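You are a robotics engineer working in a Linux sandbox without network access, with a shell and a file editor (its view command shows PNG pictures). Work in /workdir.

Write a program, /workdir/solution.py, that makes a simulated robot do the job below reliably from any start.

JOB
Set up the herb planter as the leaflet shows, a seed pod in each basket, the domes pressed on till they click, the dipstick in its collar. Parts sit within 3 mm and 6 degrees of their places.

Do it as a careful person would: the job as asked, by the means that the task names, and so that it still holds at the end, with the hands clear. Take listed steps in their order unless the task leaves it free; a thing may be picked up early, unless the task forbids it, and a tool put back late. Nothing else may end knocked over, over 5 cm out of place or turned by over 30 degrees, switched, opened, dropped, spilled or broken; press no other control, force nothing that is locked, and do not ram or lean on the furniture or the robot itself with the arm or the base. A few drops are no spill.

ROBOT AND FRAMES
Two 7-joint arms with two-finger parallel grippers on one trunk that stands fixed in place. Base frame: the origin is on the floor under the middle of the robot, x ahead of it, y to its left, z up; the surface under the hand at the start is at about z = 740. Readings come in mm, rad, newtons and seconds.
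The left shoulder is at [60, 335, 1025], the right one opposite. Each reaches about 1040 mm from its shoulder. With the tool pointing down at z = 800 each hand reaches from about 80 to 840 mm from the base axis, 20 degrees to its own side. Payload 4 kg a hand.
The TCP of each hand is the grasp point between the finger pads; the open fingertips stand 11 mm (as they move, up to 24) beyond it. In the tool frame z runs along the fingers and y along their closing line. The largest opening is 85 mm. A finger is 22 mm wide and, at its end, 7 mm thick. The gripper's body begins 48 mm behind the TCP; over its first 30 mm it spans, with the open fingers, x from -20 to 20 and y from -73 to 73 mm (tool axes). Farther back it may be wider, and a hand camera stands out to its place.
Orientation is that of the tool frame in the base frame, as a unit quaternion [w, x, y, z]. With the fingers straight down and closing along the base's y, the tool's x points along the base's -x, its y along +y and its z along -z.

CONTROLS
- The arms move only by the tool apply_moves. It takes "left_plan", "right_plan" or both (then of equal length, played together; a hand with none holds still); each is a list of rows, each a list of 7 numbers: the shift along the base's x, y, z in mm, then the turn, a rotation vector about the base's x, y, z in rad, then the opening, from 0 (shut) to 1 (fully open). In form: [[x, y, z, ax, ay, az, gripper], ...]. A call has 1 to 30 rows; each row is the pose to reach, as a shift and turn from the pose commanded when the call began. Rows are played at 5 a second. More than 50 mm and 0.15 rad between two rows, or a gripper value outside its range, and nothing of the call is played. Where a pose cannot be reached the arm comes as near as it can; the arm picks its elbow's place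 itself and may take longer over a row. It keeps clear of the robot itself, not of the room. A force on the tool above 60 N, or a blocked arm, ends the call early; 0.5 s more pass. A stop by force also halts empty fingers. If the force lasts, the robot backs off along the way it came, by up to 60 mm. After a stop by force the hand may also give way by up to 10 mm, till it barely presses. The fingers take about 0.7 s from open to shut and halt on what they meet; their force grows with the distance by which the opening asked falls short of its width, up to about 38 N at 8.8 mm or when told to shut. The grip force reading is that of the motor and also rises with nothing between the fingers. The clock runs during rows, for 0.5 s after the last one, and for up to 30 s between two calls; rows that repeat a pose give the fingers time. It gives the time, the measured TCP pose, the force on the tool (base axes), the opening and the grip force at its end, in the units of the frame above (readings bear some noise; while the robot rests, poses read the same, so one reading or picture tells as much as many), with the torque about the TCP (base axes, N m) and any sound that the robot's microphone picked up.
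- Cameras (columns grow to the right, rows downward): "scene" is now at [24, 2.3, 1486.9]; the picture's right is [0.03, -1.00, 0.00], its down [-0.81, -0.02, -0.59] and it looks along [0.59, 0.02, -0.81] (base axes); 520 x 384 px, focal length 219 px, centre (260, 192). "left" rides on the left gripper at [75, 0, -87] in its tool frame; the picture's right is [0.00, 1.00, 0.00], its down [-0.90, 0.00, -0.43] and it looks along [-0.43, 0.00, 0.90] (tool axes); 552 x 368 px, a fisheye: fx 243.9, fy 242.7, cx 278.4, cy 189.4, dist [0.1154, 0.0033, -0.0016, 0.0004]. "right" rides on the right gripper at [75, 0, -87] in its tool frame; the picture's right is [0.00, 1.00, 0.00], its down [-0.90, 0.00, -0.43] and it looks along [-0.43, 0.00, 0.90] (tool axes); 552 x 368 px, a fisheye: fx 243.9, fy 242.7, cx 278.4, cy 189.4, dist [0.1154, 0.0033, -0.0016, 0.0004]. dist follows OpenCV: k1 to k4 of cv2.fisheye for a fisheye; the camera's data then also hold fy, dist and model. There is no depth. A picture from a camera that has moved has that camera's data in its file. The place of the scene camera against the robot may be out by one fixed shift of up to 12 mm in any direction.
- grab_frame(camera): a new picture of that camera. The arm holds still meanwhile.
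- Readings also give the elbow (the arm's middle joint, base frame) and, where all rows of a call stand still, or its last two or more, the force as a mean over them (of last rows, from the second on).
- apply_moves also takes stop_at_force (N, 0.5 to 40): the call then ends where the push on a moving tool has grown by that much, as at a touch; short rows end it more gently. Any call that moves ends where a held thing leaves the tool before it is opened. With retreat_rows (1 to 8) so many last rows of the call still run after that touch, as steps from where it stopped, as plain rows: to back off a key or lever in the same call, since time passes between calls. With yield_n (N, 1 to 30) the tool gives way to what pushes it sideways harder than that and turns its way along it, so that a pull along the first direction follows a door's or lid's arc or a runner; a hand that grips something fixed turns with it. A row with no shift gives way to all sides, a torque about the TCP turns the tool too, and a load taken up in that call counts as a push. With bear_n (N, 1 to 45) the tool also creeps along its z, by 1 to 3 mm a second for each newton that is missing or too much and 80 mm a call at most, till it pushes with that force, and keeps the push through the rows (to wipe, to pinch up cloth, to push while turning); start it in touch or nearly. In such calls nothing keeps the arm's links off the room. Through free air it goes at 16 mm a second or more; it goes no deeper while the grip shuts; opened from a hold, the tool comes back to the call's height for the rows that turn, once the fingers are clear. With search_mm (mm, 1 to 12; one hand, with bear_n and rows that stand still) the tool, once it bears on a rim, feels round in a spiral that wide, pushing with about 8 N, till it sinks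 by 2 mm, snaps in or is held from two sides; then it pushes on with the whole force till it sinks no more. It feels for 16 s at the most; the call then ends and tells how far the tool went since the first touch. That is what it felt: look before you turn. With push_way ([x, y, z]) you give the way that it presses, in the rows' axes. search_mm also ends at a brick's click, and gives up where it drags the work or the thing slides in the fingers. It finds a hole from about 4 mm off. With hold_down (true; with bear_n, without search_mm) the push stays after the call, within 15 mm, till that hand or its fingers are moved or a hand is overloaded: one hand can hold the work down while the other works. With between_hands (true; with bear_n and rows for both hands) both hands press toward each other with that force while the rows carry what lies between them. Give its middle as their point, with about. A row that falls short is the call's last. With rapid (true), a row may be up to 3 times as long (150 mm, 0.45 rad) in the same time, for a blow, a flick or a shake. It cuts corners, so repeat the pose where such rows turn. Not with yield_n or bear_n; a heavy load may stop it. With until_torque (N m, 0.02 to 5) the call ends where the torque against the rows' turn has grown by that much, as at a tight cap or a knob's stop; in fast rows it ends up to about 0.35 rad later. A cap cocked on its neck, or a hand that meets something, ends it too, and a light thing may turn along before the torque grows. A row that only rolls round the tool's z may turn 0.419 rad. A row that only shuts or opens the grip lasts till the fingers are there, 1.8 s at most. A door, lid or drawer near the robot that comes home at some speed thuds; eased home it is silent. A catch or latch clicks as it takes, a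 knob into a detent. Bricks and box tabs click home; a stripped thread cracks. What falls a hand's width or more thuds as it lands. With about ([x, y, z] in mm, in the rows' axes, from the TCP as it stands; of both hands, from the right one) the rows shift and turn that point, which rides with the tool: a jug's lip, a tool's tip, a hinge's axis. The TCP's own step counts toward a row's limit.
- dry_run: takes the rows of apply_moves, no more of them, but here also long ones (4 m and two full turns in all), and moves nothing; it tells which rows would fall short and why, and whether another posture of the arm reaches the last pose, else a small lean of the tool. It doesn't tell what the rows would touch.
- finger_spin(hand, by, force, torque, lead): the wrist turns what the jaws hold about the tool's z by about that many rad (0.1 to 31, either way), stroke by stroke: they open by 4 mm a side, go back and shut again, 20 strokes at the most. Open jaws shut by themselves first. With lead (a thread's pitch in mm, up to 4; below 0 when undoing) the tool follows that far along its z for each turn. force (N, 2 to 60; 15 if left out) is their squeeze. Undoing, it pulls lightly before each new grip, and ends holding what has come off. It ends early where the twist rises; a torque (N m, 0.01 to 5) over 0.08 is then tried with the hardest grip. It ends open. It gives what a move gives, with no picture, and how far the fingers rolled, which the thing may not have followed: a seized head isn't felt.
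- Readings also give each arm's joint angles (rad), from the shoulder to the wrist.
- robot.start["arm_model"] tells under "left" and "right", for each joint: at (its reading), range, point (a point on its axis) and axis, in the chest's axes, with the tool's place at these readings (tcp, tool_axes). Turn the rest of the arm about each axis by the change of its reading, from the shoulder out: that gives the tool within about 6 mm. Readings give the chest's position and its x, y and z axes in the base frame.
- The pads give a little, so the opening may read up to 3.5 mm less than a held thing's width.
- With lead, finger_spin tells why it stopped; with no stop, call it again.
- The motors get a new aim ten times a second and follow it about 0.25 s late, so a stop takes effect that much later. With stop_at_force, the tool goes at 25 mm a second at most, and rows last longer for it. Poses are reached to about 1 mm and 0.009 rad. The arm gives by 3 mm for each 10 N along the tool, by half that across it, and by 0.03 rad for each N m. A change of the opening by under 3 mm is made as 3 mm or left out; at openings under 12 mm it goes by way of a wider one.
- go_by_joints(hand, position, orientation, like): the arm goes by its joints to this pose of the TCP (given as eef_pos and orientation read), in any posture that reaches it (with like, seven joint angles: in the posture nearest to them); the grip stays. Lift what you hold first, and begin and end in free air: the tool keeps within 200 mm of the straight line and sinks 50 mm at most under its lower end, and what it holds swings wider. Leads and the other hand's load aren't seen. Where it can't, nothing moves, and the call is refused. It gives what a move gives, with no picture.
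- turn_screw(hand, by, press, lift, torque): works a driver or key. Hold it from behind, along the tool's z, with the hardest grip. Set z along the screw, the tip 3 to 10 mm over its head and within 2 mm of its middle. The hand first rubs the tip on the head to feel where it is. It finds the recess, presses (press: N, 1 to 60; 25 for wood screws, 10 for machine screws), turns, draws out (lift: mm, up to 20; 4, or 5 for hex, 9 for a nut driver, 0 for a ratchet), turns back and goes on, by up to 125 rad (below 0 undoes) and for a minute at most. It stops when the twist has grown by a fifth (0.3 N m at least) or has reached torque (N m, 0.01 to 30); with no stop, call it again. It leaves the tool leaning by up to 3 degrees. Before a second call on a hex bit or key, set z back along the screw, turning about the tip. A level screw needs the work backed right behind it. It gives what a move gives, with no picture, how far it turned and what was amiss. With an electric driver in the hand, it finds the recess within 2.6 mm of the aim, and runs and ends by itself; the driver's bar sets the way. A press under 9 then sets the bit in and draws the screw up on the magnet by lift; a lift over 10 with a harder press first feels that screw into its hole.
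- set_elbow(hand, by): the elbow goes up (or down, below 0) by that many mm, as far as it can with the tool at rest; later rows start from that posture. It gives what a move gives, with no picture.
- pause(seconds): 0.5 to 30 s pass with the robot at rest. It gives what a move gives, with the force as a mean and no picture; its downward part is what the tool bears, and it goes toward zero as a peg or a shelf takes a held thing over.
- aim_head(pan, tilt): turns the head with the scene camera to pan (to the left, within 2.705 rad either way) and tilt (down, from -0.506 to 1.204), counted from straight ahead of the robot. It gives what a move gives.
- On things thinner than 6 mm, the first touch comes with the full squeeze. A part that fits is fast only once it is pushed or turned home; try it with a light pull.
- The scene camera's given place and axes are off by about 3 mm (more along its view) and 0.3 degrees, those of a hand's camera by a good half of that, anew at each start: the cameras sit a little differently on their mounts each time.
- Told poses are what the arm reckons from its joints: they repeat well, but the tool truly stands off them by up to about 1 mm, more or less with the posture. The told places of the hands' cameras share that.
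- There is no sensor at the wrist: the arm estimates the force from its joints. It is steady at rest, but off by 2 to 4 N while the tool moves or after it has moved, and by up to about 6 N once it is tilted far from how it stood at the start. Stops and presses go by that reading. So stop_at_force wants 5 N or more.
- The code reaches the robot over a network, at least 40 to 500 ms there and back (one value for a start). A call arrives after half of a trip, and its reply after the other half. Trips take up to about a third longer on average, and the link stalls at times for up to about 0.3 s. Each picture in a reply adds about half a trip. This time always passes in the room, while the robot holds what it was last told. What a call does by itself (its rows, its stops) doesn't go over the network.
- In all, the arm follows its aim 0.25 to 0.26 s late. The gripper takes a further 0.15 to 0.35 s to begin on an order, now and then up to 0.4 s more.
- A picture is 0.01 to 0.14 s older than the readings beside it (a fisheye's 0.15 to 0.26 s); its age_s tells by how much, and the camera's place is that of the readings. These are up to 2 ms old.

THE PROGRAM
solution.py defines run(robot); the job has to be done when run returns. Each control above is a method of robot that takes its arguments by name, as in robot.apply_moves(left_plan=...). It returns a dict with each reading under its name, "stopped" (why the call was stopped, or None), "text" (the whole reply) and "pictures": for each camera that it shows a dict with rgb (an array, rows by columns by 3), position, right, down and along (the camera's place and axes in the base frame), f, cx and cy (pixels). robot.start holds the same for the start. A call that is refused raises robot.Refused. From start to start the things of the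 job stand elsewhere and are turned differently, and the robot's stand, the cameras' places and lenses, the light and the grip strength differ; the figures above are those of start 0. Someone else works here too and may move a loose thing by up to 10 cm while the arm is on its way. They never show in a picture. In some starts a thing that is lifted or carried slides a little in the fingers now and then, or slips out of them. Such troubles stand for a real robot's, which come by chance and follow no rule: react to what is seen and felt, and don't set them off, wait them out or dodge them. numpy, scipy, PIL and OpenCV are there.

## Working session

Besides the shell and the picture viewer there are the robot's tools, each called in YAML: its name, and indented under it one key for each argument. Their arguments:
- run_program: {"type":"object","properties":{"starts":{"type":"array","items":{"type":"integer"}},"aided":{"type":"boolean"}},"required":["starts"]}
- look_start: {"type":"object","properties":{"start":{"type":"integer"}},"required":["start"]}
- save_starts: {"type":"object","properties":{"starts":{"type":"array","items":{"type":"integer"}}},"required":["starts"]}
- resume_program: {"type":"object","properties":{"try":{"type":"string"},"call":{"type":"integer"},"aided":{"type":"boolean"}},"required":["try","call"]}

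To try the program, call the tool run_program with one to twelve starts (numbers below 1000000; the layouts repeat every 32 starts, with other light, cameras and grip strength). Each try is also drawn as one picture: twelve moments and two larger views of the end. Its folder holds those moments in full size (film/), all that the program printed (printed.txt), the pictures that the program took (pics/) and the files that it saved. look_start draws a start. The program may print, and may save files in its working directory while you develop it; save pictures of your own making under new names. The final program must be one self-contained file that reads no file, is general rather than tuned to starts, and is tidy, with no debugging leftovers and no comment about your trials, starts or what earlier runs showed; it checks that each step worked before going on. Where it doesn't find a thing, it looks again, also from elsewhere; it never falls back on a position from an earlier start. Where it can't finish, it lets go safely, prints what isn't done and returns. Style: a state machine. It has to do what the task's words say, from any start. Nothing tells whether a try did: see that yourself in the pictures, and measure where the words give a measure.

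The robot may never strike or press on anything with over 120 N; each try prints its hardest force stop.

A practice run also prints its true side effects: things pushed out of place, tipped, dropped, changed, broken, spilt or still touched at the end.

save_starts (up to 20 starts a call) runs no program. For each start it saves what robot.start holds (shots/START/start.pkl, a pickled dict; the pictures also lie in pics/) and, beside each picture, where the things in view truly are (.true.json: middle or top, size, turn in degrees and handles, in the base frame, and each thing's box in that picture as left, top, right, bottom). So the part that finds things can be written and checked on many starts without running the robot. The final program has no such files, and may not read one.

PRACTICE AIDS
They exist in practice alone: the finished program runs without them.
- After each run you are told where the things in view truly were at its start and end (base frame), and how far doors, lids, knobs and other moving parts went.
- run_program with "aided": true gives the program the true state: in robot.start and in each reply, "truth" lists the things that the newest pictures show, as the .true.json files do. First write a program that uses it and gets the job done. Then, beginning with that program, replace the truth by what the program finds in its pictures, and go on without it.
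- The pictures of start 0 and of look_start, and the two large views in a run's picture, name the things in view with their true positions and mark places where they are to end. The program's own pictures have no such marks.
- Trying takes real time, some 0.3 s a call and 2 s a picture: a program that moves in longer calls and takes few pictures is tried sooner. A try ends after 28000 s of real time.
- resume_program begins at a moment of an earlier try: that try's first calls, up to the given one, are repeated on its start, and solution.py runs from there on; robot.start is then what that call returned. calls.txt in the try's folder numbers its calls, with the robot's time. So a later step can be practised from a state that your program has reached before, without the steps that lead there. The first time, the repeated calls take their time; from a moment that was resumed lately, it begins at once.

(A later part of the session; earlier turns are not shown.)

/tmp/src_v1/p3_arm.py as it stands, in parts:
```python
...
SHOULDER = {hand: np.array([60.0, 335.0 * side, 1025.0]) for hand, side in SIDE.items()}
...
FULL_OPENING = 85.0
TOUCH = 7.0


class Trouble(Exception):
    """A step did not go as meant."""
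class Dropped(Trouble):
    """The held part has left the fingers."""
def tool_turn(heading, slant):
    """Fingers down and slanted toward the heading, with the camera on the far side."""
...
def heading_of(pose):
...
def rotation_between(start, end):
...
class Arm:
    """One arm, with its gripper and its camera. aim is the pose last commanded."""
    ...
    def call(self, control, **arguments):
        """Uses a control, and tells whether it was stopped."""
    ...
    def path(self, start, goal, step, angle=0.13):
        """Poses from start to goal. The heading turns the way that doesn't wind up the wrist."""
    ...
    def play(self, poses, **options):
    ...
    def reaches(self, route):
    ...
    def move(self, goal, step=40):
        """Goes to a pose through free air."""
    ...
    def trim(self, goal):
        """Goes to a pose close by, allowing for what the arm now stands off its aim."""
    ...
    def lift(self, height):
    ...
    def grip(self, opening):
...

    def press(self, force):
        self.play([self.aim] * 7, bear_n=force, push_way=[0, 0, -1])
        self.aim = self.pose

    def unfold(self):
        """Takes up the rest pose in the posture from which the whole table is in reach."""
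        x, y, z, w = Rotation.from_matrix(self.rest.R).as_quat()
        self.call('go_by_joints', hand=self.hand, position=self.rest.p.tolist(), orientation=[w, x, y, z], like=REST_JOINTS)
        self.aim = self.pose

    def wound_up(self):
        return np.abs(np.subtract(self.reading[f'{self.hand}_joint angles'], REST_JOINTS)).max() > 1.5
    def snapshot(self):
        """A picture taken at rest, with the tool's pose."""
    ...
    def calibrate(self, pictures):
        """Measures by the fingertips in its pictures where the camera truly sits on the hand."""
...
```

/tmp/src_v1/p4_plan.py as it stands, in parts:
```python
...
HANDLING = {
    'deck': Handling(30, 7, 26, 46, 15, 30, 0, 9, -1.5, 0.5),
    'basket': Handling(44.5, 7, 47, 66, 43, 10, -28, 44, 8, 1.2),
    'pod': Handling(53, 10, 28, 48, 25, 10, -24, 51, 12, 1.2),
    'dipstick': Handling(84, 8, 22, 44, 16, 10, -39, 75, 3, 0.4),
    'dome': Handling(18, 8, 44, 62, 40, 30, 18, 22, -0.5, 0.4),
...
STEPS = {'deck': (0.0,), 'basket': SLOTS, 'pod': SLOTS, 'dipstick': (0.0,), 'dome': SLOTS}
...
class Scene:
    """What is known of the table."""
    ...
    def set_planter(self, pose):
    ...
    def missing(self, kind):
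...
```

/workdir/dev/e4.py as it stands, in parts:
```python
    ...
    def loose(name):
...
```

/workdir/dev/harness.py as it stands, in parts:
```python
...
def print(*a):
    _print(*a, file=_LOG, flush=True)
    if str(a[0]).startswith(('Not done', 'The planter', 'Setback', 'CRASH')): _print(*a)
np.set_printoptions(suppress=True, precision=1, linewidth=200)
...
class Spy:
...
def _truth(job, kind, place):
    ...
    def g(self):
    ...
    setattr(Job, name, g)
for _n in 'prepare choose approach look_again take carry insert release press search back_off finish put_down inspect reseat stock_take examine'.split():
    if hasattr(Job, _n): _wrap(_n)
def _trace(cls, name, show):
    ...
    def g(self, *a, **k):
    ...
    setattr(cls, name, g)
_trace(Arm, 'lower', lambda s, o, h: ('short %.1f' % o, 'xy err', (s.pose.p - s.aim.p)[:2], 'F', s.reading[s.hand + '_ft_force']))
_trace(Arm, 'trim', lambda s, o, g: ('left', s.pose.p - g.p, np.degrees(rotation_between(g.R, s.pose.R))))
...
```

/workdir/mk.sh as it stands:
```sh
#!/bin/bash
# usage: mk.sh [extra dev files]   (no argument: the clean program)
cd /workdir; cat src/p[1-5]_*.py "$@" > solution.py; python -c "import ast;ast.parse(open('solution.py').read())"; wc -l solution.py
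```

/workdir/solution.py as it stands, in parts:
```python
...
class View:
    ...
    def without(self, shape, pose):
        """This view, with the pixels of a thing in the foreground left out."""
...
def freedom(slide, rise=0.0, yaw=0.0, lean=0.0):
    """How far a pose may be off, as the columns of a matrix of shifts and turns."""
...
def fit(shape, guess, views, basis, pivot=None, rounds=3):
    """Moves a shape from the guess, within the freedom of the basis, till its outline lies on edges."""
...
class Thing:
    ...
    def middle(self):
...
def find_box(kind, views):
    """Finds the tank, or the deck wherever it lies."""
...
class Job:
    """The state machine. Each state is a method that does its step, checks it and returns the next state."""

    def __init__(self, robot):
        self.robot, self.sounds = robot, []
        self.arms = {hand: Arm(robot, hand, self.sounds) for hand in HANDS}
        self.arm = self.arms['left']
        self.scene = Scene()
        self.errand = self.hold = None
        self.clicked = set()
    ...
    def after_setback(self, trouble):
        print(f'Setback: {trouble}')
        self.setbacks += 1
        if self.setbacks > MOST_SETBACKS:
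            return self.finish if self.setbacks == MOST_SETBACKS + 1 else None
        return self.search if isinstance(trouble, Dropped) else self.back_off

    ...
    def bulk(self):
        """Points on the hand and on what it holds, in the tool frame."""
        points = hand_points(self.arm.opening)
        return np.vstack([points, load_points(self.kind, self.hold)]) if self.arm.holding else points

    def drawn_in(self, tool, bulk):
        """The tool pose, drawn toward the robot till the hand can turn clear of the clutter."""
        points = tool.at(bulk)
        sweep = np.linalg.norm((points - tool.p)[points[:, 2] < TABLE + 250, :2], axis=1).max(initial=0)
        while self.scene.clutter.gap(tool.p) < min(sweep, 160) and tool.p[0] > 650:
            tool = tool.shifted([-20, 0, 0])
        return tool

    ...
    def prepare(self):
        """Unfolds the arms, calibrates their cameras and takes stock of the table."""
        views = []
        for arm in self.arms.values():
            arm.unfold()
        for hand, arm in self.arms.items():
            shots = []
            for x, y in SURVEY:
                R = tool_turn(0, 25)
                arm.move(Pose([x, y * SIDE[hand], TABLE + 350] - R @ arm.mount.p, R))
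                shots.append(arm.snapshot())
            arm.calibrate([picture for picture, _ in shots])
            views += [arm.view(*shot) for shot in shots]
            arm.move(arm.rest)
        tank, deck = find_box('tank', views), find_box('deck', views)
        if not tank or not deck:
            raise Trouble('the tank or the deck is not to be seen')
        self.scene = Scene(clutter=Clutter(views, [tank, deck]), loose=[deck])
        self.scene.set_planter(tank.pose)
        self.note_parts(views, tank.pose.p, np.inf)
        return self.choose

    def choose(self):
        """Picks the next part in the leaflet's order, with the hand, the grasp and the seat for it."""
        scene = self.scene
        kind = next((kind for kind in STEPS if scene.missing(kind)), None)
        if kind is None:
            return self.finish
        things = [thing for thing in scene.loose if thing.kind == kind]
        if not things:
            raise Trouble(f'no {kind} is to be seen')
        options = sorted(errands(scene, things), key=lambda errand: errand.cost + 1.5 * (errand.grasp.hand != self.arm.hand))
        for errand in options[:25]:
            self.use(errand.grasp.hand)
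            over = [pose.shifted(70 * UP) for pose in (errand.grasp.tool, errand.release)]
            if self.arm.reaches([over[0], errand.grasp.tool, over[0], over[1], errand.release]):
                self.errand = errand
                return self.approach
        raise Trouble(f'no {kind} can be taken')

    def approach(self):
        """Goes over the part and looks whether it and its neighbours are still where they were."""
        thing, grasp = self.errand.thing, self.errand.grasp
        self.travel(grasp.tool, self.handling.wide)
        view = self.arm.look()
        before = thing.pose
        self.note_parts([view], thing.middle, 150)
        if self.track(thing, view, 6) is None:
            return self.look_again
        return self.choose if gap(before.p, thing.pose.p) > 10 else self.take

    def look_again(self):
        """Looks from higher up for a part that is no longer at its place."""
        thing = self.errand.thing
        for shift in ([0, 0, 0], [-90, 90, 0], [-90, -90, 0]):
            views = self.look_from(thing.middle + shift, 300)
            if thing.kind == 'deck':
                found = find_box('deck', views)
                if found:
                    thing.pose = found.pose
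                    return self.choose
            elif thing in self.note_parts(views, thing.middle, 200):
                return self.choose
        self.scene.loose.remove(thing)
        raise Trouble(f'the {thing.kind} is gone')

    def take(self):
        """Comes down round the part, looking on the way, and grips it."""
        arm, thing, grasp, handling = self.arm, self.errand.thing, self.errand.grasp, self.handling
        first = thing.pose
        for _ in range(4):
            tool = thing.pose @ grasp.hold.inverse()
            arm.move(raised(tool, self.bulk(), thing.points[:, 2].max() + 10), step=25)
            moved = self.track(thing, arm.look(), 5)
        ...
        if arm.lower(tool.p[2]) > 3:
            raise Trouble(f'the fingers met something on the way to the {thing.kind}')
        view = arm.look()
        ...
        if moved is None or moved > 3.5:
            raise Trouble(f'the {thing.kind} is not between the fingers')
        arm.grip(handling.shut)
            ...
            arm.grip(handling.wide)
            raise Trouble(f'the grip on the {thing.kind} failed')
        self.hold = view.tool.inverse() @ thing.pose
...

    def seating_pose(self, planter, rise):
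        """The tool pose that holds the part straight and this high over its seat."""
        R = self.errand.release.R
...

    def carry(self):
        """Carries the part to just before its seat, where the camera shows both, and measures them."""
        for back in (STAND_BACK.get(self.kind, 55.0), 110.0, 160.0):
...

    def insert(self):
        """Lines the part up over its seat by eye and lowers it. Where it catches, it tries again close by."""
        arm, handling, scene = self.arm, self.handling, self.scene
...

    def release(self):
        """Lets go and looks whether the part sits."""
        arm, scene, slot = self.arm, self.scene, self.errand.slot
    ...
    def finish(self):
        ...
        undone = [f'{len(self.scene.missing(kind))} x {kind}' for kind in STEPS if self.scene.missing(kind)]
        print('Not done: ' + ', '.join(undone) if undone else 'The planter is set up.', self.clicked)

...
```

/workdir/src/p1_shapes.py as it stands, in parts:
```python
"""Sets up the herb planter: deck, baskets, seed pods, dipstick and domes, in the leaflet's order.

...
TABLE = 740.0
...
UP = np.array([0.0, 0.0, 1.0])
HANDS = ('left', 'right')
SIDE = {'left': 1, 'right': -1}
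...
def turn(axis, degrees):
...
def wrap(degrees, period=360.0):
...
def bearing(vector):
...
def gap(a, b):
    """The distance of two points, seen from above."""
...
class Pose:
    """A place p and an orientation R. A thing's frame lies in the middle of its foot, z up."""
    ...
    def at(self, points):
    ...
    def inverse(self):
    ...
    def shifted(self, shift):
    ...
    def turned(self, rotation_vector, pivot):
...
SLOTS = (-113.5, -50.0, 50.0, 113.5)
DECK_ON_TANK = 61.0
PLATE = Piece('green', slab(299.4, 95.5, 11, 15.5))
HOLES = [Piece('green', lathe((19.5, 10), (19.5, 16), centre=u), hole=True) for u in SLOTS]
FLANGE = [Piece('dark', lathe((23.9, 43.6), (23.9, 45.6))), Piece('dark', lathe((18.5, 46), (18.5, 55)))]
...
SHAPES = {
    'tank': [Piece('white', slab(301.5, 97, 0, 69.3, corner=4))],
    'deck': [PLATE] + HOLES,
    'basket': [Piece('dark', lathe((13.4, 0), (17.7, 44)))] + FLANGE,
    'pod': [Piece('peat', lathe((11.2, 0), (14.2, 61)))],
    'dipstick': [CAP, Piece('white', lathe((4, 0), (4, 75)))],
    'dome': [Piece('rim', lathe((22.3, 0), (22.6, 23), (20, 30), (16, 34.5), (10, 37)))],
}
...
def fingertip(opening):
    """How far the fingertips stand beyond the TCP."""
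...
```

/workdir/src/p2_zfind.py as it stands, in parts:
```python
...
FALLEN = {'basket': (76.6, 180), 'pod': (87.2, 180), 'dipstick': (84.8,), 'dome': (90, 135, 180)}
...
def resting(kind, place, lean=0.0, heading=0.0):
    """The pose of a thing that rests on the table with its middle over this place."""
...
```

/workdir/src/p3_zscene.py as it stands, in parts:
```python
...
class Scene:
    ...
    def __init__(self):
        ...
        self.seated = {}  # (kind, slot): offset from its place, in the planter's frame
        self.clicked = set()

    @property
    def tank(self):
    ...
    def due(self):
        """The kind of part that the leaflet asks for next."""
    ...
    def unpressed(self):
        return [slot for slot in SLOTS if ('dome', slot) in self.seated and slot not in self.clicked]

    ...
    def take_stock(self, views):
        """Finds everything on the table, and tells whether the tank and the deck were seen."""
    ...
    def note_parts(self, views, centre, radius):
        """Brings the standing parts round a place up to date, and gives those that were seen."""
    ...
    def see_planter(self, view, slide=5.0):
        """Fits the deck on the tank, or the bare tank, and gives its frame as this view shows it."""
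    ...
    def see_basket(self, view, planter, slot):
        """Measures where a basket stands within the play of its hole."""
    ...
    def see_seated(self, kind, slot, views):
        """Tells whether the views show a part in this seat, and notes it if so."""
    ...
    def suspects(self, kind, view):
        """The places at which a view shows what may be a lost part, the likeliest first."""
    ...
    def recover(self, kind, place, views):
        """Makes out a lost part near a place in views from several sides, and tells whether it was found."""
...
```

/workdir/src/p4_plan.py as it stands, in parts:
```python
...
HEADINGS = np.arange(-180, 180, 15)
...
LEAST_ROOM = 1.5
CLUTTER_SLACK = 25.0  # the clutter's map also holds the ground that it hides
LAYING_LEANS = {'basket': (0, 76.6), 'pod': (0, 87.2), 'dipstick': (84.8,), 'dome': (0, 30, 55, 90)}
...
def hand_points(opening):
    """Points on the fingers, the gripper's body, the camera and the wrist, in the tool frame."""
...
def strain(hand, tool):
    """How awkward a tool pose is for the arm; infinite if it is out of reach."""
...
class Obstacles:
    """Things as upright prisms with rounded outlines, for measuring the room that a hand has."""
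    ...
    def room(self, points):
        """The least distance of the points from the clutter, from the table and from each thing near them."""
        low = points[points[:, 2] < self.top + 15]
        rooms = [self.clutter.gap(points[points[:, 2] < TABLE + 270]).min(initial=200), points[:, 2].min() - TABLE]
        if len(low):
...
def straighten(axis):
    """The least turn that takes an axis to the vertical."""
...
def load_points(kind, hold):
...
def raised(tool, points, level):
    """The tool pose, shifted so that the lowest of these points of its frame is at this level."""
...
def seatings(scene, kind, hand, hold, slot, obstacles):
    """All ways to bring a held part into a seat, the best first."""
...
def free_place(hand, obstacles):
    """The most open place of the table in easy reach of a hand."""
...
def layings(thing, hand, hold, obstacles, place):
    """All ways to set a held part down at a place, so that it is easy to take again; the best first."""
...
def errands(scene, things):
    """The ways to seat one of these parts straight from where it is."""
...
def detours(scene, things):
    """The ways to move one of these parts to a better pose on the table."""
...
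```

```bash
cd /workdir && python3 - <<'EOF'
p='/workdir/src/p3_zscene.py'; s=open(p).read()
s=s.replace("        self.clicked = set()\n","        self.pressed = {}  # slot: whether its dome clicked\n").replace("slot not in self.clicked]","slot not in self.pressed]")
open(p,'w').write(s)
p='/workdir/src/p3_arm.py'; s=open(p).read()
s=s.replace('''    def press(self, force):
        self.play([self.aim] * 7, bear_n=force, push_way=[0, 0, -1])
        self.aim = self.pose
''','''    def press(self, force):
        """Pushes down on what the tool touches. What bear_n doesn't give comes from the arm's own spring."""
        if force <= MOST_BEARING:
            self.play([self.aim] * 7, bear_n=force, push_way=[0, 0, -1])
        else:
            start = self.pose
            self.lift(20)
            self.lower(start.p[2] - 3)
            self.play([start.shifted(-ARM_GIVE * force * share * UP) for share in (0.3, 0.5, 0.7, 0.8, 0.9, 1, 1, 1)])
        self.aim = self.pose
''').replace("TOUCH = 7.0\n","TOUCH = 7.0  # N\nMOST_BEARING = 45.0  # N\nARM_GIVE = 0.3  # mm for each N\n")
open(p,'w').write(s)
EOF
cat > src/p5_job.py <<'EOF'


# ---------------------------------------------------------------- the job

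SURVEYS = (((420, 380, 350), (690, 380, 350), (690, 110, 350), (420, 110, 350)),
           ((350, 520, 400), (600, 520, 400), (740, 250, 400), (550, 0, 400), (350, 200, 400)))
LOOKOUTS = list(itertools.product((380, 600, 800), (-520, -260, 0, 260, 520)))
ROUND_ABOUT = np.array([(-20, 80), (-20, -80), (-100, 0)])
NUDGES = 1.2 * np.array([(0, 0), (0, 0), (1, 0), (-1, 0), (0, 1), (0, -1), (2, 0), (-2, 0)])
PRESS_FORCES = (28, 38, 45, 53)
PATIENCE = 70  # states that may pass without progress


class Job:
    """The state machine. Each state is a method that does its step, checks it and returns the next state."""

    def __init__(self, robot):
        self.robot, self.sounds = robot, []
        self.arms = {hand: Arm(robot, hand, self.sounds) for hand in HANDS}
        self.arm = self.arms['left']
        self.scene = Scene()
        self.errand = None
        self.hold = None  # the held part, in the tool frame
        self.placing = None  # the way it is to go into its seat
        self.lost = None  # a part to be searched for, where it was last
        self.failed = []  # grasps that led to a setback

    def run(self):
        state, best, idle = self.prepare, 0, 0
        while state:
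            progress = len(self.scene.seated) + len(self.scene.pressed)
            best, idle = max(best, progress), 0 if progress > best else idle + 1
            if idle == PATIENCE:
                state = self.give_up
            try:
                state = state()
            except (Trouble, self.robot.Refused) as trouble:
                print(f'Setback: {trouble}')
                state = self.after_setback(state, trouble)
        self.report()

    def after_setback(self, state, trouble):
        if state == self.finish:
            return None
        if state == self.give_up:
            return self.finish
        if state == self.prepare:
            return self.prepare
        if isinstance(trouble, Dropped):
            self.lost = self.load
            return self.search
        self.failed += [self.errand.grasp] if self.errand else []
        return self.back_off

    def report(self):
        scene = self.scene
        undone = [f'{len(scene.missing(kind))} x {kind} not seated' for kind in STEPS if scene.missing(kind)]
        unclicked = [slot for slot in SLOTS if ('dome', slot) in scene.seated and not scene.pressed.get(slot)]
        undone += [f'{len(unclicked)} x dome not clicked'] if unclicked else []
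        print('Not done: ' + ', '.join(undone) if undone else 'The planter is set up.')

    # ---- the part in hand

    @property
    def kind(self):
        return self.errand.thing.kind

    @property
    def handling(self):
        return HANDLING[self.kind]

    @property
    def load(self):
        return Thing(self.kind, self.arm.pose @ self.hold)

    def see_load(self, view):
        """Measures how the part sits in the fingers."""
        shape, pose = SHAPES[self.kind], view.tool @ self.hold
        pivot = pose.at([0, 0, self.handling.grip])
        basis = freedom(2.5, 1.5, 4 if self.kind == 'deck' else 0, 0 if self.kind == 'dome' else 3)
        found = fit(shape, pose, [view], basis, pivot)
        if found.support < 0.55 and self.kind != 'dome':
            swung = (pose.turned(np.radians(swing) * view.tool.R[:, 1], pivot) for swing in range(-120, 121, 10))
            found = max((fit(shape, guess, [view], basis, pivot) for guess in swung),
                        key=lambda result: result.support * min(result.points, found.points))
        if found.support > 0.4:
            self.hold = view.tool.inverse() @ found.pose

    def swung(self):
        """Tells whether the part has turned in the fingers too far for the planned way into its seat."""
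        return (self.placing.tool @ self.hold).lean > 10

    def seating_pose(self, rise):
        """The tool pose that holds the part straight and this high over its seat."""
        R = self.placing.tool.R
        R = straighten(R @ self.hold.axis) @ R
        if self.kind == 'deck':
            R = turn('z', wrap(self.scene.planter.yaw - bearing(R @ self.hold.R[:, 0]), 180)) @ R
        return Pose(self.scene.seat(self.kind, self.errand.slot).p + rise * UP - R @ self.hold.p, R)

    # ---- moving about and looking

    def bulk(self):
        """Points on the hand and on what it holds, in the tool frame."""
        points = hand_points(self.arm.opening)
        return np.vstack([points, load_points(self.kind, self.hold)]) if self.arm.holding else points

    def drawn_in(self, tool, bulk):
        """The tool pose, drawn toward the robot till the hand can turn clear of the clutter."""
        points = tool.at(bulk)
        sweep = np.linalg.norm((points - tool.p)[points[:, 2] < CLUTTER_TOP, :2], axis=1).max(initial=0)
        while self.scene.clutter.gap(tool.p) < min(sweep, 160) and tool.p[0] > 650:
            tool = tool.shifted([-20, 0, 0])
        return tool

    def rise(self, over=TABLE):
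        """Goes straight up till the hand and its load are clear of all parts, and gives that level."""
        level = max(Obstacles(self.scene).top, over) + 20
        height = level - self.arm.aim.at(self.bulk())[:, 2].min()
        if height > 2:
            self.arm.lift(height)
        return level

    def travel(self, goal, opening=None):
        """Rises clear and goes to a pose over the goal."""
        arm, level = self.arm, self.rise()
        arm.opening = arm.opening if opening is None else opening
        bulk, start = self.bulk(), arm.aim
        end = max(goal, raised(goal, bulk, level), key=lambda pose: pose.p[2])
        if gap(start.p, end.p) > 70 or np.linalg.norm(rotation_between(start.R, end.R)) > 0.3:
            leave, arrive = self.drawn_in(start, bulk), self.drawn_in(end, bulk)
            dip = max(level - pose.at(bulk)[:, 2].min() for pose in arm.path(leave, arrive, 50))
            for via in (pose.shifted((dip if dip > 6 else 0) * UP) for pose in (leave, arrive)):
                if min(np.linalg.norm(via.p - pose.p) for pose in (start, end)) > 1:
                    arm.move(via)
        arm.move(end)

    def park(self):
        if np.linalg.norm(self.arm.aim.p - self.arm.rest.p) > 5:
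            self.travel(self.arm.rest)
        if self.arm.wound_up():
            self.arm.unfold()

    def use(self, hand):
        if self.arm.hand != hand:
            self.park()
            self.arm = self.arms[hand]

    def first_in_reach(self, options):
        return next((placing for placing in options[:12] if self.arm.reaches([placing.tool.shifted(70 * UP), placing.tool])), None)

    def look(self):
        """A view from where the hand is. A held part is measured in it and then left out."""
        view = self.arm.look()
        if not self.arm.holding:
            return view
        self.see_load(view)
        return view.without([Thing(self.kind, view.tool @ self.hold)])

    def look_from(self, places, height):
        """Takes views with the camera over these places, as far as they are in reach."""
        views, hands = [], [self.arm.hand] if self.arm.holding else HANDS
        bulk = self.bulk() if self.arm.holding else hand_points(FULL_OPENING)
        for x, y in places:
            options = []
            for hand, swing, slant in itertools.product(hands, (-60, -30, 0, 30, 60), (25, 35, 45)):
                R = tool_turn(bearing([x, y] - SHOULDER[hand][:2]) + swing, slant)
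                tool = self.drawn_in(Pose([x, y, TABLE + height] - R @ self.arms[hand].mount.p, R), bulk)
                options.append((strain(hand, tool) + slant / 5 + 3 * (hand != self.arm.hand), hand, tool))
            cost, hand, tool = min(options, key=operator.itemgetter(0))
            if cost < np.inf:
                self.use(hand)
                if self.arm.reaches([tool]):
                    self.travel(tool, None if self.arm.holding else FULL_OPENING)
                    views.append(self.look())
        return views

    # ---- states

    def prepare(self):
        """Unfolds the arms, calibrates their cameras and takes stock of the table."""
        views, R = [], tool_turn(0, 25)
        for arm in self.arms.values():
            arm.unfold()
        for survey in SURVEYS:
            for hand, arm in self.arms.items():
                shots = []
                for x, y, height in survey:
                    arm.move(Pose([x, y * SIDE[hand], TABLE + height] - R @ arm.mount.p, R))
                    shots.append(arm.snapshot())
                arm.calibrate([picture for picture, _ in shots])
                views += [arm.view(*shot) for shot in shots]
                arm.move(arm.rest)
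            if self.scene.take_stock(views):
                return self.choose
        print('The tank or the deck is not to be seen.')
        return self.finish

    def choose(self):
        """Picks the next part in the leaflet's order, with the hand, the grasp and the seat for it."""
        scene, kind = self.scene, self.scene.due()
        if scene.unpressed():
            return self.press
        if kind is None:
            return self.finish
        things = [thing for thing in scene.loose if thing.kind == kind]
        if not things:
            self.lost = Thing(kind, scene.planter)
            return self.search
        level = [thing for thing in things if thing.on_table or kind != 'dome']
        in_the_way = [other for other in scene.loose if other.kind not in (kind, 'deck', 'dipstick')
                      and any(gap(other.middle, thing.middle) < 90 for thing in things)]
        for planner, parts in ((errands, level), (detours, things), (detours, in_the_way)):
            for errand in sorted(planner(scene, parts), key=self.effort)[:25]:
                self.use(errand.grasp.hand)
                over = [pose.shifted(70 * UP) for pose in (errand.grasp.tool, errand.release)]
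                if self.arm.reaches([over[0], errand.grasp.tool, over[0], over[1], errand.release]):
                    self.errand = errand
                    return self.approach
        print(f'No {kind} can be taken where it is.')
        return self.give_up

    def effort(self, errand):
        """An errand's cost, raised for a change of hands and for grasps like those that went wrong."""
        tool = errand.grasp.tool
        alike = sum(gap(tool.p, other.tool.p) < 30 and np.trace(tool.R.T @ other.tool.R) > 2.8 for other in self.failed)
        return errand.cost + 1.5 * (errand.grasp.hand != self.arm.hand) + 5 * alike

    def approach(self):
        """Goes over the part and looks whether it and its neighbours are still where they were."""
        thing = self.errand.thing
        before = thing.pose
        self.travel(self.errand.grasp.tool, self.handling.wide)
        view = self.look()
        self.scene.note_parts([view], thing.middle, 150)
        if self.scene.track(thing, view, 6) is None:
            return self.look_again
        return self.choose if gap(before.p, thing.pose.p) > 10 else self.take

    def look_again(self):
        """Looks from higher up for a part that is no longer at its place."""
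        thing, scene = self.errand.thing, self.scene
        for shift in ([0, 0], [-90, 90], [-90, -90]) if thing.standing else ():
            views = self.look_from([thing.middle[:2] + shift], 300)
            if views and thing.kind == 'deck' and (found := find_box('deck', views)):
                thing.pose = found.pose
                return self.choose
            if thing in scene.note_parts(views, thing.middle, 200):
                return self.choose
        scene.loose.remove(thing)
        self.lost = thing
        return self.search

    def take(self):
        """Comes down round the part, looking on the way, and grips it."""
        arm, scene, thing, handling = self.arm, self.scene, self.errand.thing, self.handling
        first, grasp = thing.pose, self.errand.grasp.hold.inverse()
        for _ in range(4):
            arm.move(raised(thing.pose @ grasp, self.bulk(), thing.points[:, 2].max() + 10), step=25)
            moved = scene.track(thing, self.look(), 5)
            if moved is None:
                return self.look_again
            if gap(first.p, thing.pose.p) > 8:
                return self.choose
            if moved < 2:
                break
        tool = thing.pose @ grasp
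        arm.trim(Pose([*tool.p[:2], arm.pose.p[2]], tool.R))
        if arm.lower(tool.p[2]) > 3:
            raise Trouble(f'the fingers met something on the way to the {thing.kind}')
        view = self.look()
        moved = scene.track(thing, view, 2)
        if moved is None or moved > 3.5:
            raise Trouble(f'the {thing.kind} is not between the fingers')
        arm.grip(handling.shut)
        if not max(handling.width - 3.5, handling.shut + 0.8) < arm.width < handling.width + 3.5:
            arm.grip(handling.wide)
            raise Trouble(f'the grip on the {thing.kind} failed')
        self.hold = view.tool.inverse() @ thing.pose
        self.hold = self.hold.shifted([0, -self.hold.at([0, 0, handling.grip])[1], 0])
        scene.loose.remove(thing)
        arm.holding = True
        return self.put_down if self.errand.slot is None else self.carry

    def carry(self):
        """Carries the part to just before its seat, where the camera shows both, and measures them."""
        scene, slot = self.scene, self.errand.slot
        self.rise()
        self.placing = self.first_in_reach(seatings(scene, self.kind, self.arm.hand, self.hold, slot, Obstacles(scene)))
        if not self.placing:
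            return self.put_down
        for back in (110, 160) if self.kind == 'deck' else (55, 110):
            tool = self.seating_pose(0)
            self.travel(tool.shifted(turn('z', heading_of(tool)) @ [-back, 0, 0]))
            view = self.look()
            if self.swung():
                return self.carry
            planter = scene.see_planter(view) or scene.see_planter(view, 20)
            if planter:
                if self.kind == 'dome':
                    scene.see_basket(view, planter, slot)
                return self.insert
        return self.find_planter

    def find_planter(self):
        """Looks from higher up for a planter that is no longer at its place."""
        scene = self.scene
        for shift in ([-60, 0], [-120, 100], [-120, -100]):
            views = self.look_from([scene.planter.p[:2] + shift], 380)
            found = views and (find_box('tank', views) if scene.missing('deck') else find_box('deck', views, [DECK_ON_TANK]))
            if found:
                scene.set_planter(found.pose)
                return self.carry
        print('The planter is not to be seen.')
        return self.give_up

    def insert(self):
        """Lines the part up over its seat by eye and lowers it. Where it catches, it tries again close by."""
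        arm, handling = self.arm, self.handling
        self.travel(self.seating_pose(0))
        for dx, dy in NUDGES:
            nudge = turn('z', heading_of(arm.aim)) @ [dx, dy, 0]
            arm.move(self.seating_pose(handling.entry + 6).shifted(nudge), step=15)
            for _ in range(3):
                self.look()
                if self.swung():
                    return self.carry
                tool = self.seating_pose(handling.entry + 4).shifted(nudge)
                foot = load_points(self.kind, self.hold)[:8]
                error = np.linalg.norm((tool.at(foot) - arm.pose.at(foot))[:, :2], axis=1).max()
                if error > handling.play:
                    arm.trim(tool)
                if error < 1 + handling.play:
                    break
            self.sounds.clear()
            short = arm.lower(self.seating_pose(self.placing.rise).p[2])
            if short < 4.5:
                return self.release
        settles = self.kind in ('deck', 'dome') and short < 12  # these find their seat once they are free
        return self.release if settles else self.put_down

    def let_go(self):
        self.lost = self.load
        self.arm.grip(self.handling.width + 11)
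        self.rise(over=self.lost.points[:, 2].max() - max(self.placing.rise if self.placing else 0, 0))

    def release(self):
        """Lets go and looks whether the part sits."""
        self.let_go()
        view = self.look()
        if self.kind != 'deck':
            self.scene.see_planter(view, 3)
        return self.choose if self.scene.see_seated(self.kind, self.errand.slot, [view]) else self.search

    def press(self):
        """Feels whether a dome sits square, and presses it on with the shut fingers till it clicks."""
        scene, slot = self.scene, self.scene.unpressed()[0]
        seat, options = scene.seat('dome', slot), []
        for hand, heading, slant in itertools.product(HANDS, HEADINGS, (0, 10, 20, 30)):
            R = tool_turn(heading, slant)
            tool = Pose(seat.at([0, 0, DOME_HEIGHT]) - R @ [-9 * (slant > 0), 0, fingertip(0)], R)
            swing = np.linalg.norm(rotation_between(self.arm.aim.R, R)) if hand == self.arm.hand else 8
            options.append((strain(hand, tool) + strain(hand, tool.shifted(30 * UP)) + slant / 4 + swing, hand, tool))
        _, hand, tool = min(options, key=operator.itemgetter(0))
        self.use(hand)
        arm, top = self.arm, tool.p[2]
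        self.travel(tool, 0.0)
        arm.grip(0.0)
        arm.trim(tool.shifted(16 * UP))
        high = arm.lower(top - 7) - 7
        for force in PRESS_FORCES:
            if self.clicked() or not -4 < high < (12 if force == PRESS_FORCES[0] else HANDLING['dome'].proud):
                break
            arm.press(force)
            high = arm.pose.p[2] - top
        clicked = self.clicked()
        arm.lift(45)
        self.sounds.clear()
        if clicked or -4 < high < HANDLING['dome'].proud:
            scene.pressed[slot] = clicked
            return self.choose
        del scene.seated['dome', slot]
        self.lost = Thing('dome', seat.shifted(high * UP))
        if high < 0:
            return self.search
        scene.loose.append(self.lost)
        return self.choose

    def clicked(self):
        return any('snap' in sound for sound in self.sounds)

    def put_down(self):
        """Sets the part down on free table, as upright as the hand can, to take it anew."""
        arm, obstacles = self.arm, Obstacles(self.scene)
        self.rise()
        self.look()
        place = free_place(arm.hand, obstacles)
        self.placing = self.first_in_reach(layings(self.errand.thing, arm.hand, self.hold, obstacles, place))
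        tool = self.placing.tool if self.placing else raised(Pose([*place, TABLE], arm.aim.R), self.bulk(), TABLE + 2)
        self.travel(tool)
        arm.lower(tool.p[2] - 1)
        self.let_go()
        return self.search

    def search(self):
        """Looks for a lost part, first where it was last, then all over the table."""
        scene, kind, last = self.scene, self.lost.kind, self.lost.middle[:2]
        for height in (310, 380):
            tried = []
            for lookout in sorted([last - [30, 0], scene.planter.p[:2], *LOOKOUTS], key=lambda place: gap(place, last)):
                for place in (place for view in self.look_from([lookout], height) for place in scene.suspects(kind, view)):
                    if all(gap(place, other) > 25 for other in tried):
                        tried.append(place)
                        views = self.look_from(place[:2] + ROUND_ABOUT, height - 50)
                        if views and scene.recover(kind, place, views):
                            return self.choose
        print(f'A {kind} is not to be found.')
        return self.give_up

    def back_off(self):
        """Rises clear after a setback."""
        self.rise()
        if not self.arm.holding:
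            return self.choose
        return self.put_down if self.errand.slot is None else self.carry

    def give_up(self):
        """Lets go safely."""
        if self.arm.holding:
            self.put_down()
        return self.finish

    def finish(self):
        """Takes the hands clear."""
        if self.scene.clutter:
            self.park()


def run(robot):
    Job(robot).run()
EOF
python3 - <<'EOF'
p='/workdir/src/p4_plan.py'; s=open(p).read()
s=s.replace("points[:, 2] < TABLE + 270]","points[:, 2] < CLUTTER_TOP]").replace("CLUTTER_SLACK = 25.0","CLUTTER_TOP = TABLE + 270\nCLUTTER_SLACK = 25.0")
open(p,'w').write(s)
p='/workdir/src/p1_shapes.py'; s=open(p).read()
s=s.replace("DECK_ON_TANK = 61.0\n","DECK_ON_TANK = 61.0\nDOME_HEIGHT = 37.0\n").replace("(16, 34.5), (10, 37)))","(16, 34.5), (10, DOME_HEIGHT)))")
open(p,'w').write(s)
p='/workdir/dev/harness.py'; s=open(p).read()
s=s.replace("('Not done', 'The planter', 'Setback', 'CRASH')","('Not done', 'The ', 'Setback', 'CRASH', 'A ', 'No ')")
s=s.replace("'prepare choose approach look_again take carry insert release press search back_off finish put_down inspect reseat stock_take examine'","'prepare choose approach look_again take carry insert release press search back_off finish put_down find_planter give_up'")
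s=s[:s.index("_trace(Arm, 'lower'")]+'''_lower = Arm.lower
def lower(s, h):
    p0 = s.pose.p; o = _lower(s, h); print('     lower short %.1f' % o, 'drift', (s.pose.p - p0)[:2], 'z %.1f' % s.pose.p[2], 'F', s.reading[s.hand + '_ft_force']); return o
Arm.lower = lower
_trace(Arm, 'trim', lambda s, o, g: ('left', s.pose.p - g.p, np.degrees(rotation_between(g.R, s.pose.R))))
_trace(Arm, 'grip', lambda s, o, w: (w, '->', s.width))
_trace(Arm, 'press', lambda s, o, f: (f, s.pose.p, s.reading[s.hand + '_ft_force']))
_trace(Arm, 'calibrate', lambda s, o, p: (s.mount.p,))
_trace(Arm, 'reaches', lambda s, o, r: (o,))
def _show(t): return '%s%s' % (t.kind[:3], t.middle.round().astype(int)) + ('' if t.upright else 'L%d/%d' % (t.pose.lean, bearing(t.pose.axis))) + '@%.2f' % t.score
def _tr(kind, place):
    t = _truth(_JOB[0], kind, place); return t and (t['centre'], t['foot_top_z'][0], t['tilt'], t['yaw'])
_track = Scene.track
def track(t, v, sl):
    o = _track(t, v, sl); print('     track', t.kind, t.middle, o if o is None else round(o, 1)); return o
Scene.track = staticmethod(track)
_trace(Scene, 'note_parts', lambda s, o, *a: [' '.join(map(_show, o))])
_trace(Scene, 'see_planter', lambda s, o, *a: (o and (o.p, round(o.yaw, 2)), _tr('tank', s.tank.middle)))
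_trace(Scene, 'see_basket', lambda s, o, v, p, sl: (s.seat('dome', sl).p, _tr('basket', s.seat('dome', sl).p)))
_trace(Scene, 'see_seated', lambda s, o, k, sl, v: (k, sl, o, _tr(k, s.seat(k, sl).p + 30 * UP)))
_trace(Scene, 'suspects', lambda s, o, k, v: (k, 'from', v.camera.p.round(), [p[:2].round() for p in o]))
_trace(Scene, 'recover', lambda s, o, k, p, v: (k, p, len(v), o, o and s.loose and _show(s.loose[-1]), _tr(k, np.r_[p[:2], 770])))
def _load(s, o, v):
    P = v.tool @ s.hold
    return ('grip pt', s.hold.at([0, 0, s.handling.grip]), 'foot', P.p, 'lean %.1f' % P.lean, 'yaw %.2f' % P.yaw if s.kind == 'deck' else '', _tr(s.kind, P.p))
_trace(Job, 'see_load', _load)
_JOB = []
def run(robot):
    spy = Spy(robot); job = Job(spy); spy.job = job; _JOB.append(job)
    if 'dev_hook' in globals(): dev_hook(job)
    try: job.run()
    except Exception: print('CRASH', traceback.format_exc()[-900:])
'''
open(p,'w').write(s)
EOF
./mk.sh dev/harness.py; python3 -m pyflakes solution.py 2>/dev/null | head; cat dev/t8.py
```

```text
1644 solution.py
import glob,time,json,pickle
for f in sorted(glob.glob('/workdir/src/p[1-5]_*.py')): exec(open(f).read())
np.set_printoptions(suppress=True,precision=1,linewidth=200)
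KIND={'planter tank':'tank','planter deck':'deck','net basket':'basket','peat seed pod':'pod','water dipstick':'dipstick','seedling dome':'dome','dipstick holder':'holder'}
class C:
    def gap(s,p): p=np.asarray(p); return np.hypot(np.maximum(885-p[...,0],0),np.maximum(np.abs(p[...,1]-30)-225,0))
def scene_of(n):
    T={}
    for f in glob.glob(f'/workdir/shots/{n}/pics/*.true.json'):
        j=json.load(open(f)); j=j if isinstance(j,list) else j.get('things') or list(j.values())[0]
        for t in j:
            if t['name'] in KIND: T[t['name'],tuple(t['centre'])]=Thing(KIND[t['name']],Pose([*t['centre'][:2],t['foot_top_z'][0]],turn('z',t['yaw'])))
    T=list(T.values()); s=Scene(clutter=C(),loose=[t for t in T if t.kind not in('tank','holder')]); s.set_planter([t for t in T if t.kind=='tank'][0].pose)
    s.holder=([t for t in T if t.kind=='holder']+[None])[0]; return s
if __name__=='__main__':
  for n in range(16):
    s=scene_of(n); out=[]; t0=time.time()
    for kind in STEPS:
        while s.missing(kind):
            th=[t for t in s.loose if t.kind==kind]; E=errands(s,th)
            if not E: out.append('NONE '+kind+str([t.middle for t in th])); break
            e=E[0]; s.loose.remove(e.thing); s.seated[kind,e.slot]=np.zeros(2)
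            out.append('%s%s%d c%.0f r%.0f'%(kind[:2],e.grasp.hand[0].upper(),e.grasp.slant,e.cost,(e.release@e.grasp.hold).p[2]-e.goal.p[2]))
    print(n,'|'.join(out),round(time.time()-t0))
```

```bash
cd /workdir && python3 - <<'EOF'
p='/workdir/src/p5_job.py'; s=open(p).read()
s=s.replace("self.rise(over=self.lost.points[:, 2].max() - max(self.placing.rise if self.placing else 0, 0))","self.rise(over=self.lost.points[:, 2].max())")
open(p,'w').write(s)
p='/workdir/src/p3_arm.py'; s=open(p).read()
s=s.replace("self.lift(20)","self.lift(45)")
open(p,'w').write(s)
EOF
cat > dev/drops.py <<'EOF'


def dev_hook(job):
    """Practice only: lets some parts fall on purpose, to exercise the recovery."""
    rng = np.random.default_rng(int(abs(job.robot.start['left_eef_pos'][0] * 10 + job.robot.start['right_eef_pos'][1] * 1000)))
    todo = {'deck': int(rng.random() < DROP_DECK), 'basket': 2, 'pod': 1, 'dipstick': 1, 'dome': 2}
    carry = job.carry; done = set()
    def dropping():
        arm = job.arm; key = job.kind, len(job.scene.missing(job.kind))
        if not todo[job.kind] or key in done: return carry()
        todo[job.kind] -= 1; done.add(key)
        level = job.rise(); goal = raised(job.errand.release, job.bulk(), level + 6)
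        poses = arm.path(arm.aim, goal, 35); poses += poses[-1:] * 4
        frac = rng.uniform(*DROP_AT); k = min(int(frac * (len(poses) - 4)), len(poses) - 4)
        plan = arm.plan(poses[:k + 3]); rows = list(plan.values())[0]
        for row in rows[k:]: row[6] = min(1, (job.handling.width + 25) / 85)
        arm.holding = False; arm.aim = poses[k + 2]; arm.opening = rows[-1][6] * 85
        arm.call('apply_moves', **plan); arm.call('pause', seconds=1)
        print('     DROP', job.kind, 'frac %.2f' % frac, 'at', poses[k].p)
        raise Dropped('on purpose ' + job.kind)
    job.carry = dropping
DROP_DECK, DROP_AT = 0.4, (0.0, 0.9)
EOF
cat > dev/t8.py <<'EOF'
import glob,time,json,pickle
for f in sorted(glob.glob('/workdir/src/p[1-5]_*.py')): exec(open(f).read())
np.set_printoptions(suppress=True,precision=1,linewidth=200)
KIND={'planter tank':'tank','planter deck':'deck','net basket':'basket','peat seed pod':'pod','water dipstick':'dipstick','seedling dome':'dome','dipstick holder':'holder'}
class C:
    def gap(s,p): p=np.asarray(p); return np.hypot(np.maximum(885-p[...,0],0),np.maximum(np.abs(p[...,1]-30)-225,0))
def scene_of(n):
    T={}
    for f in glob.glob(f'/workdir/shots/{n}/pics/*.true.json'):
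        j=json.load(open(f)); j=j if isinstance(j,list) else j.get('things') or list(j.values())[0]
        for t in j:
            if t['name'] in KIND: T[t['name'],tuple(t['centre'])]=Thing(KIND[t['name']],Pose([*t['centre'][:2],t['foot_top_z'][0]],turn('z',t['yaw'])))
    T=list(T.values()); s=Scene(); s.clutter=C(); s.loose=[t for t in T if t.kind not in('tank','holder')]; s.set_planter([t for t in T if t.kind=='tank'][0].pose)
    s.holder=([t for t in T if t.kind=='holder']+[None])[0]; return s
def advance(s,kind,n=0):
    for k in STEPS:
        for slot in (STEPS[k] if k!=kind else np.random.permutation(STEPS[k])[:n]):
            s.seated[k,float(slot)]=np.zeros(2); s.loose.remove([t for t in s.loose if t.kind==k][0])
        if k==kind: return
if __name__=='__main__':
  rng=np.random.default_rng(0)
  for kind in FALLEN:
    for lean in FALLEN[kind]:
      out=[]; t0=time.time()
      for n in range(10):
        s=scene_of(n); advance(s,kind,len(STEPS[kind])-1)
        th=[t for t in s.loose if t.kind==kind][0]
        while True:
            place=rng.uniform([400,-450],[780,450]); th.pose=resting(kind,place,lean,rng.uniform(0,360))
            if Obstacles(s,but=th).room(th.points)[2:].min(initial=99)>3: break
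        E=sorted(errands(s,[th]),key=BY_COST)
        if E: out.append('%d c%.0f'%(E[0].grasp.slant,E[0].cost)); continue
        E=sorted(detours(s,[th]),key=BY_COST)
        out.append('D%d>%d c%.0f'%(E[0].grasp.slant,(E[0].release@E[0].grasp.hold).lean,E[0].cost) if E else 'NONE%s'%place.round())
      print(kind,lean,' | '.join(out),round(time.time()-t0))
EOF
./mk.sh dev/harness.py dev/drops.py; cd dev && python3 t8.py
```

```text
1666 solution.py
basket 76.6 60 c28 | 80 c43 | 30 c27 | 30 c22 | 70 c40 | D-70>76 c49 | -20 c22 | 80 c29 | 60 c24 | -50 c27 2
basket 180 D-120>76 c30 | D-120>76 c30 | D-120>76 c31 | D-120>76 c30 | D150>76 c41 | D-120>76 c32 | D-120>76 c32 | D-120>76 c32 | D140>76 c37 | D-120>76 c34 6
pod 87.2 40 c20 | NONE[713. -18.] | 60 c25 | -30 c19 | 40 c21 | 80 c32 | 40 c22 | 70 c22 | NONE[ 737. -247.] | 80 c35 2
pod 180 NONE[708.  54.] | NONE[557. 286.] | NONE[ 764. -118.] | NONE[626. 313.] | NONE[554. 369.] | NONE[713. -76.] | NONE[ 404. -121.] | NONE[ 759. -336.] | NONE[ 423. -107.] | NONE[586. 429.] 4
dipstick 84.8 50 c16 | 80 c46 | NONE[ 778. -166.] | 80 c30 | 60 c19 | -40 c19 | D-80>84 c47 | 70 c21 | 40 c18 | -30 c13 2
dome 90 40 c20 | 40 c17 | 80 c25 | -30 c38 | NONE[732. -25.] | 80 c30 | 40 c16 | NONE[641.  -3.] | 40 c17 | 40 c17 2
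dome 135 D130>89 c65 | D90>29 c31 | NONE[583. 282.] | D110>54 c48 | NONE[ 717. -106.] | D-80>55 c50 | D100>29 c38 | D120>54 c47 | D90>29 c34 | D100>29 c40 8
dome 180 D130>89 c58 | D130>89 c68 | D130>89 c62 | D130>55 c56 | D130>55 c58 | D130>89 c59 | D130>89 c62 | D130>89 c60 | D130>90 c58 | D130>90 c61 8
```

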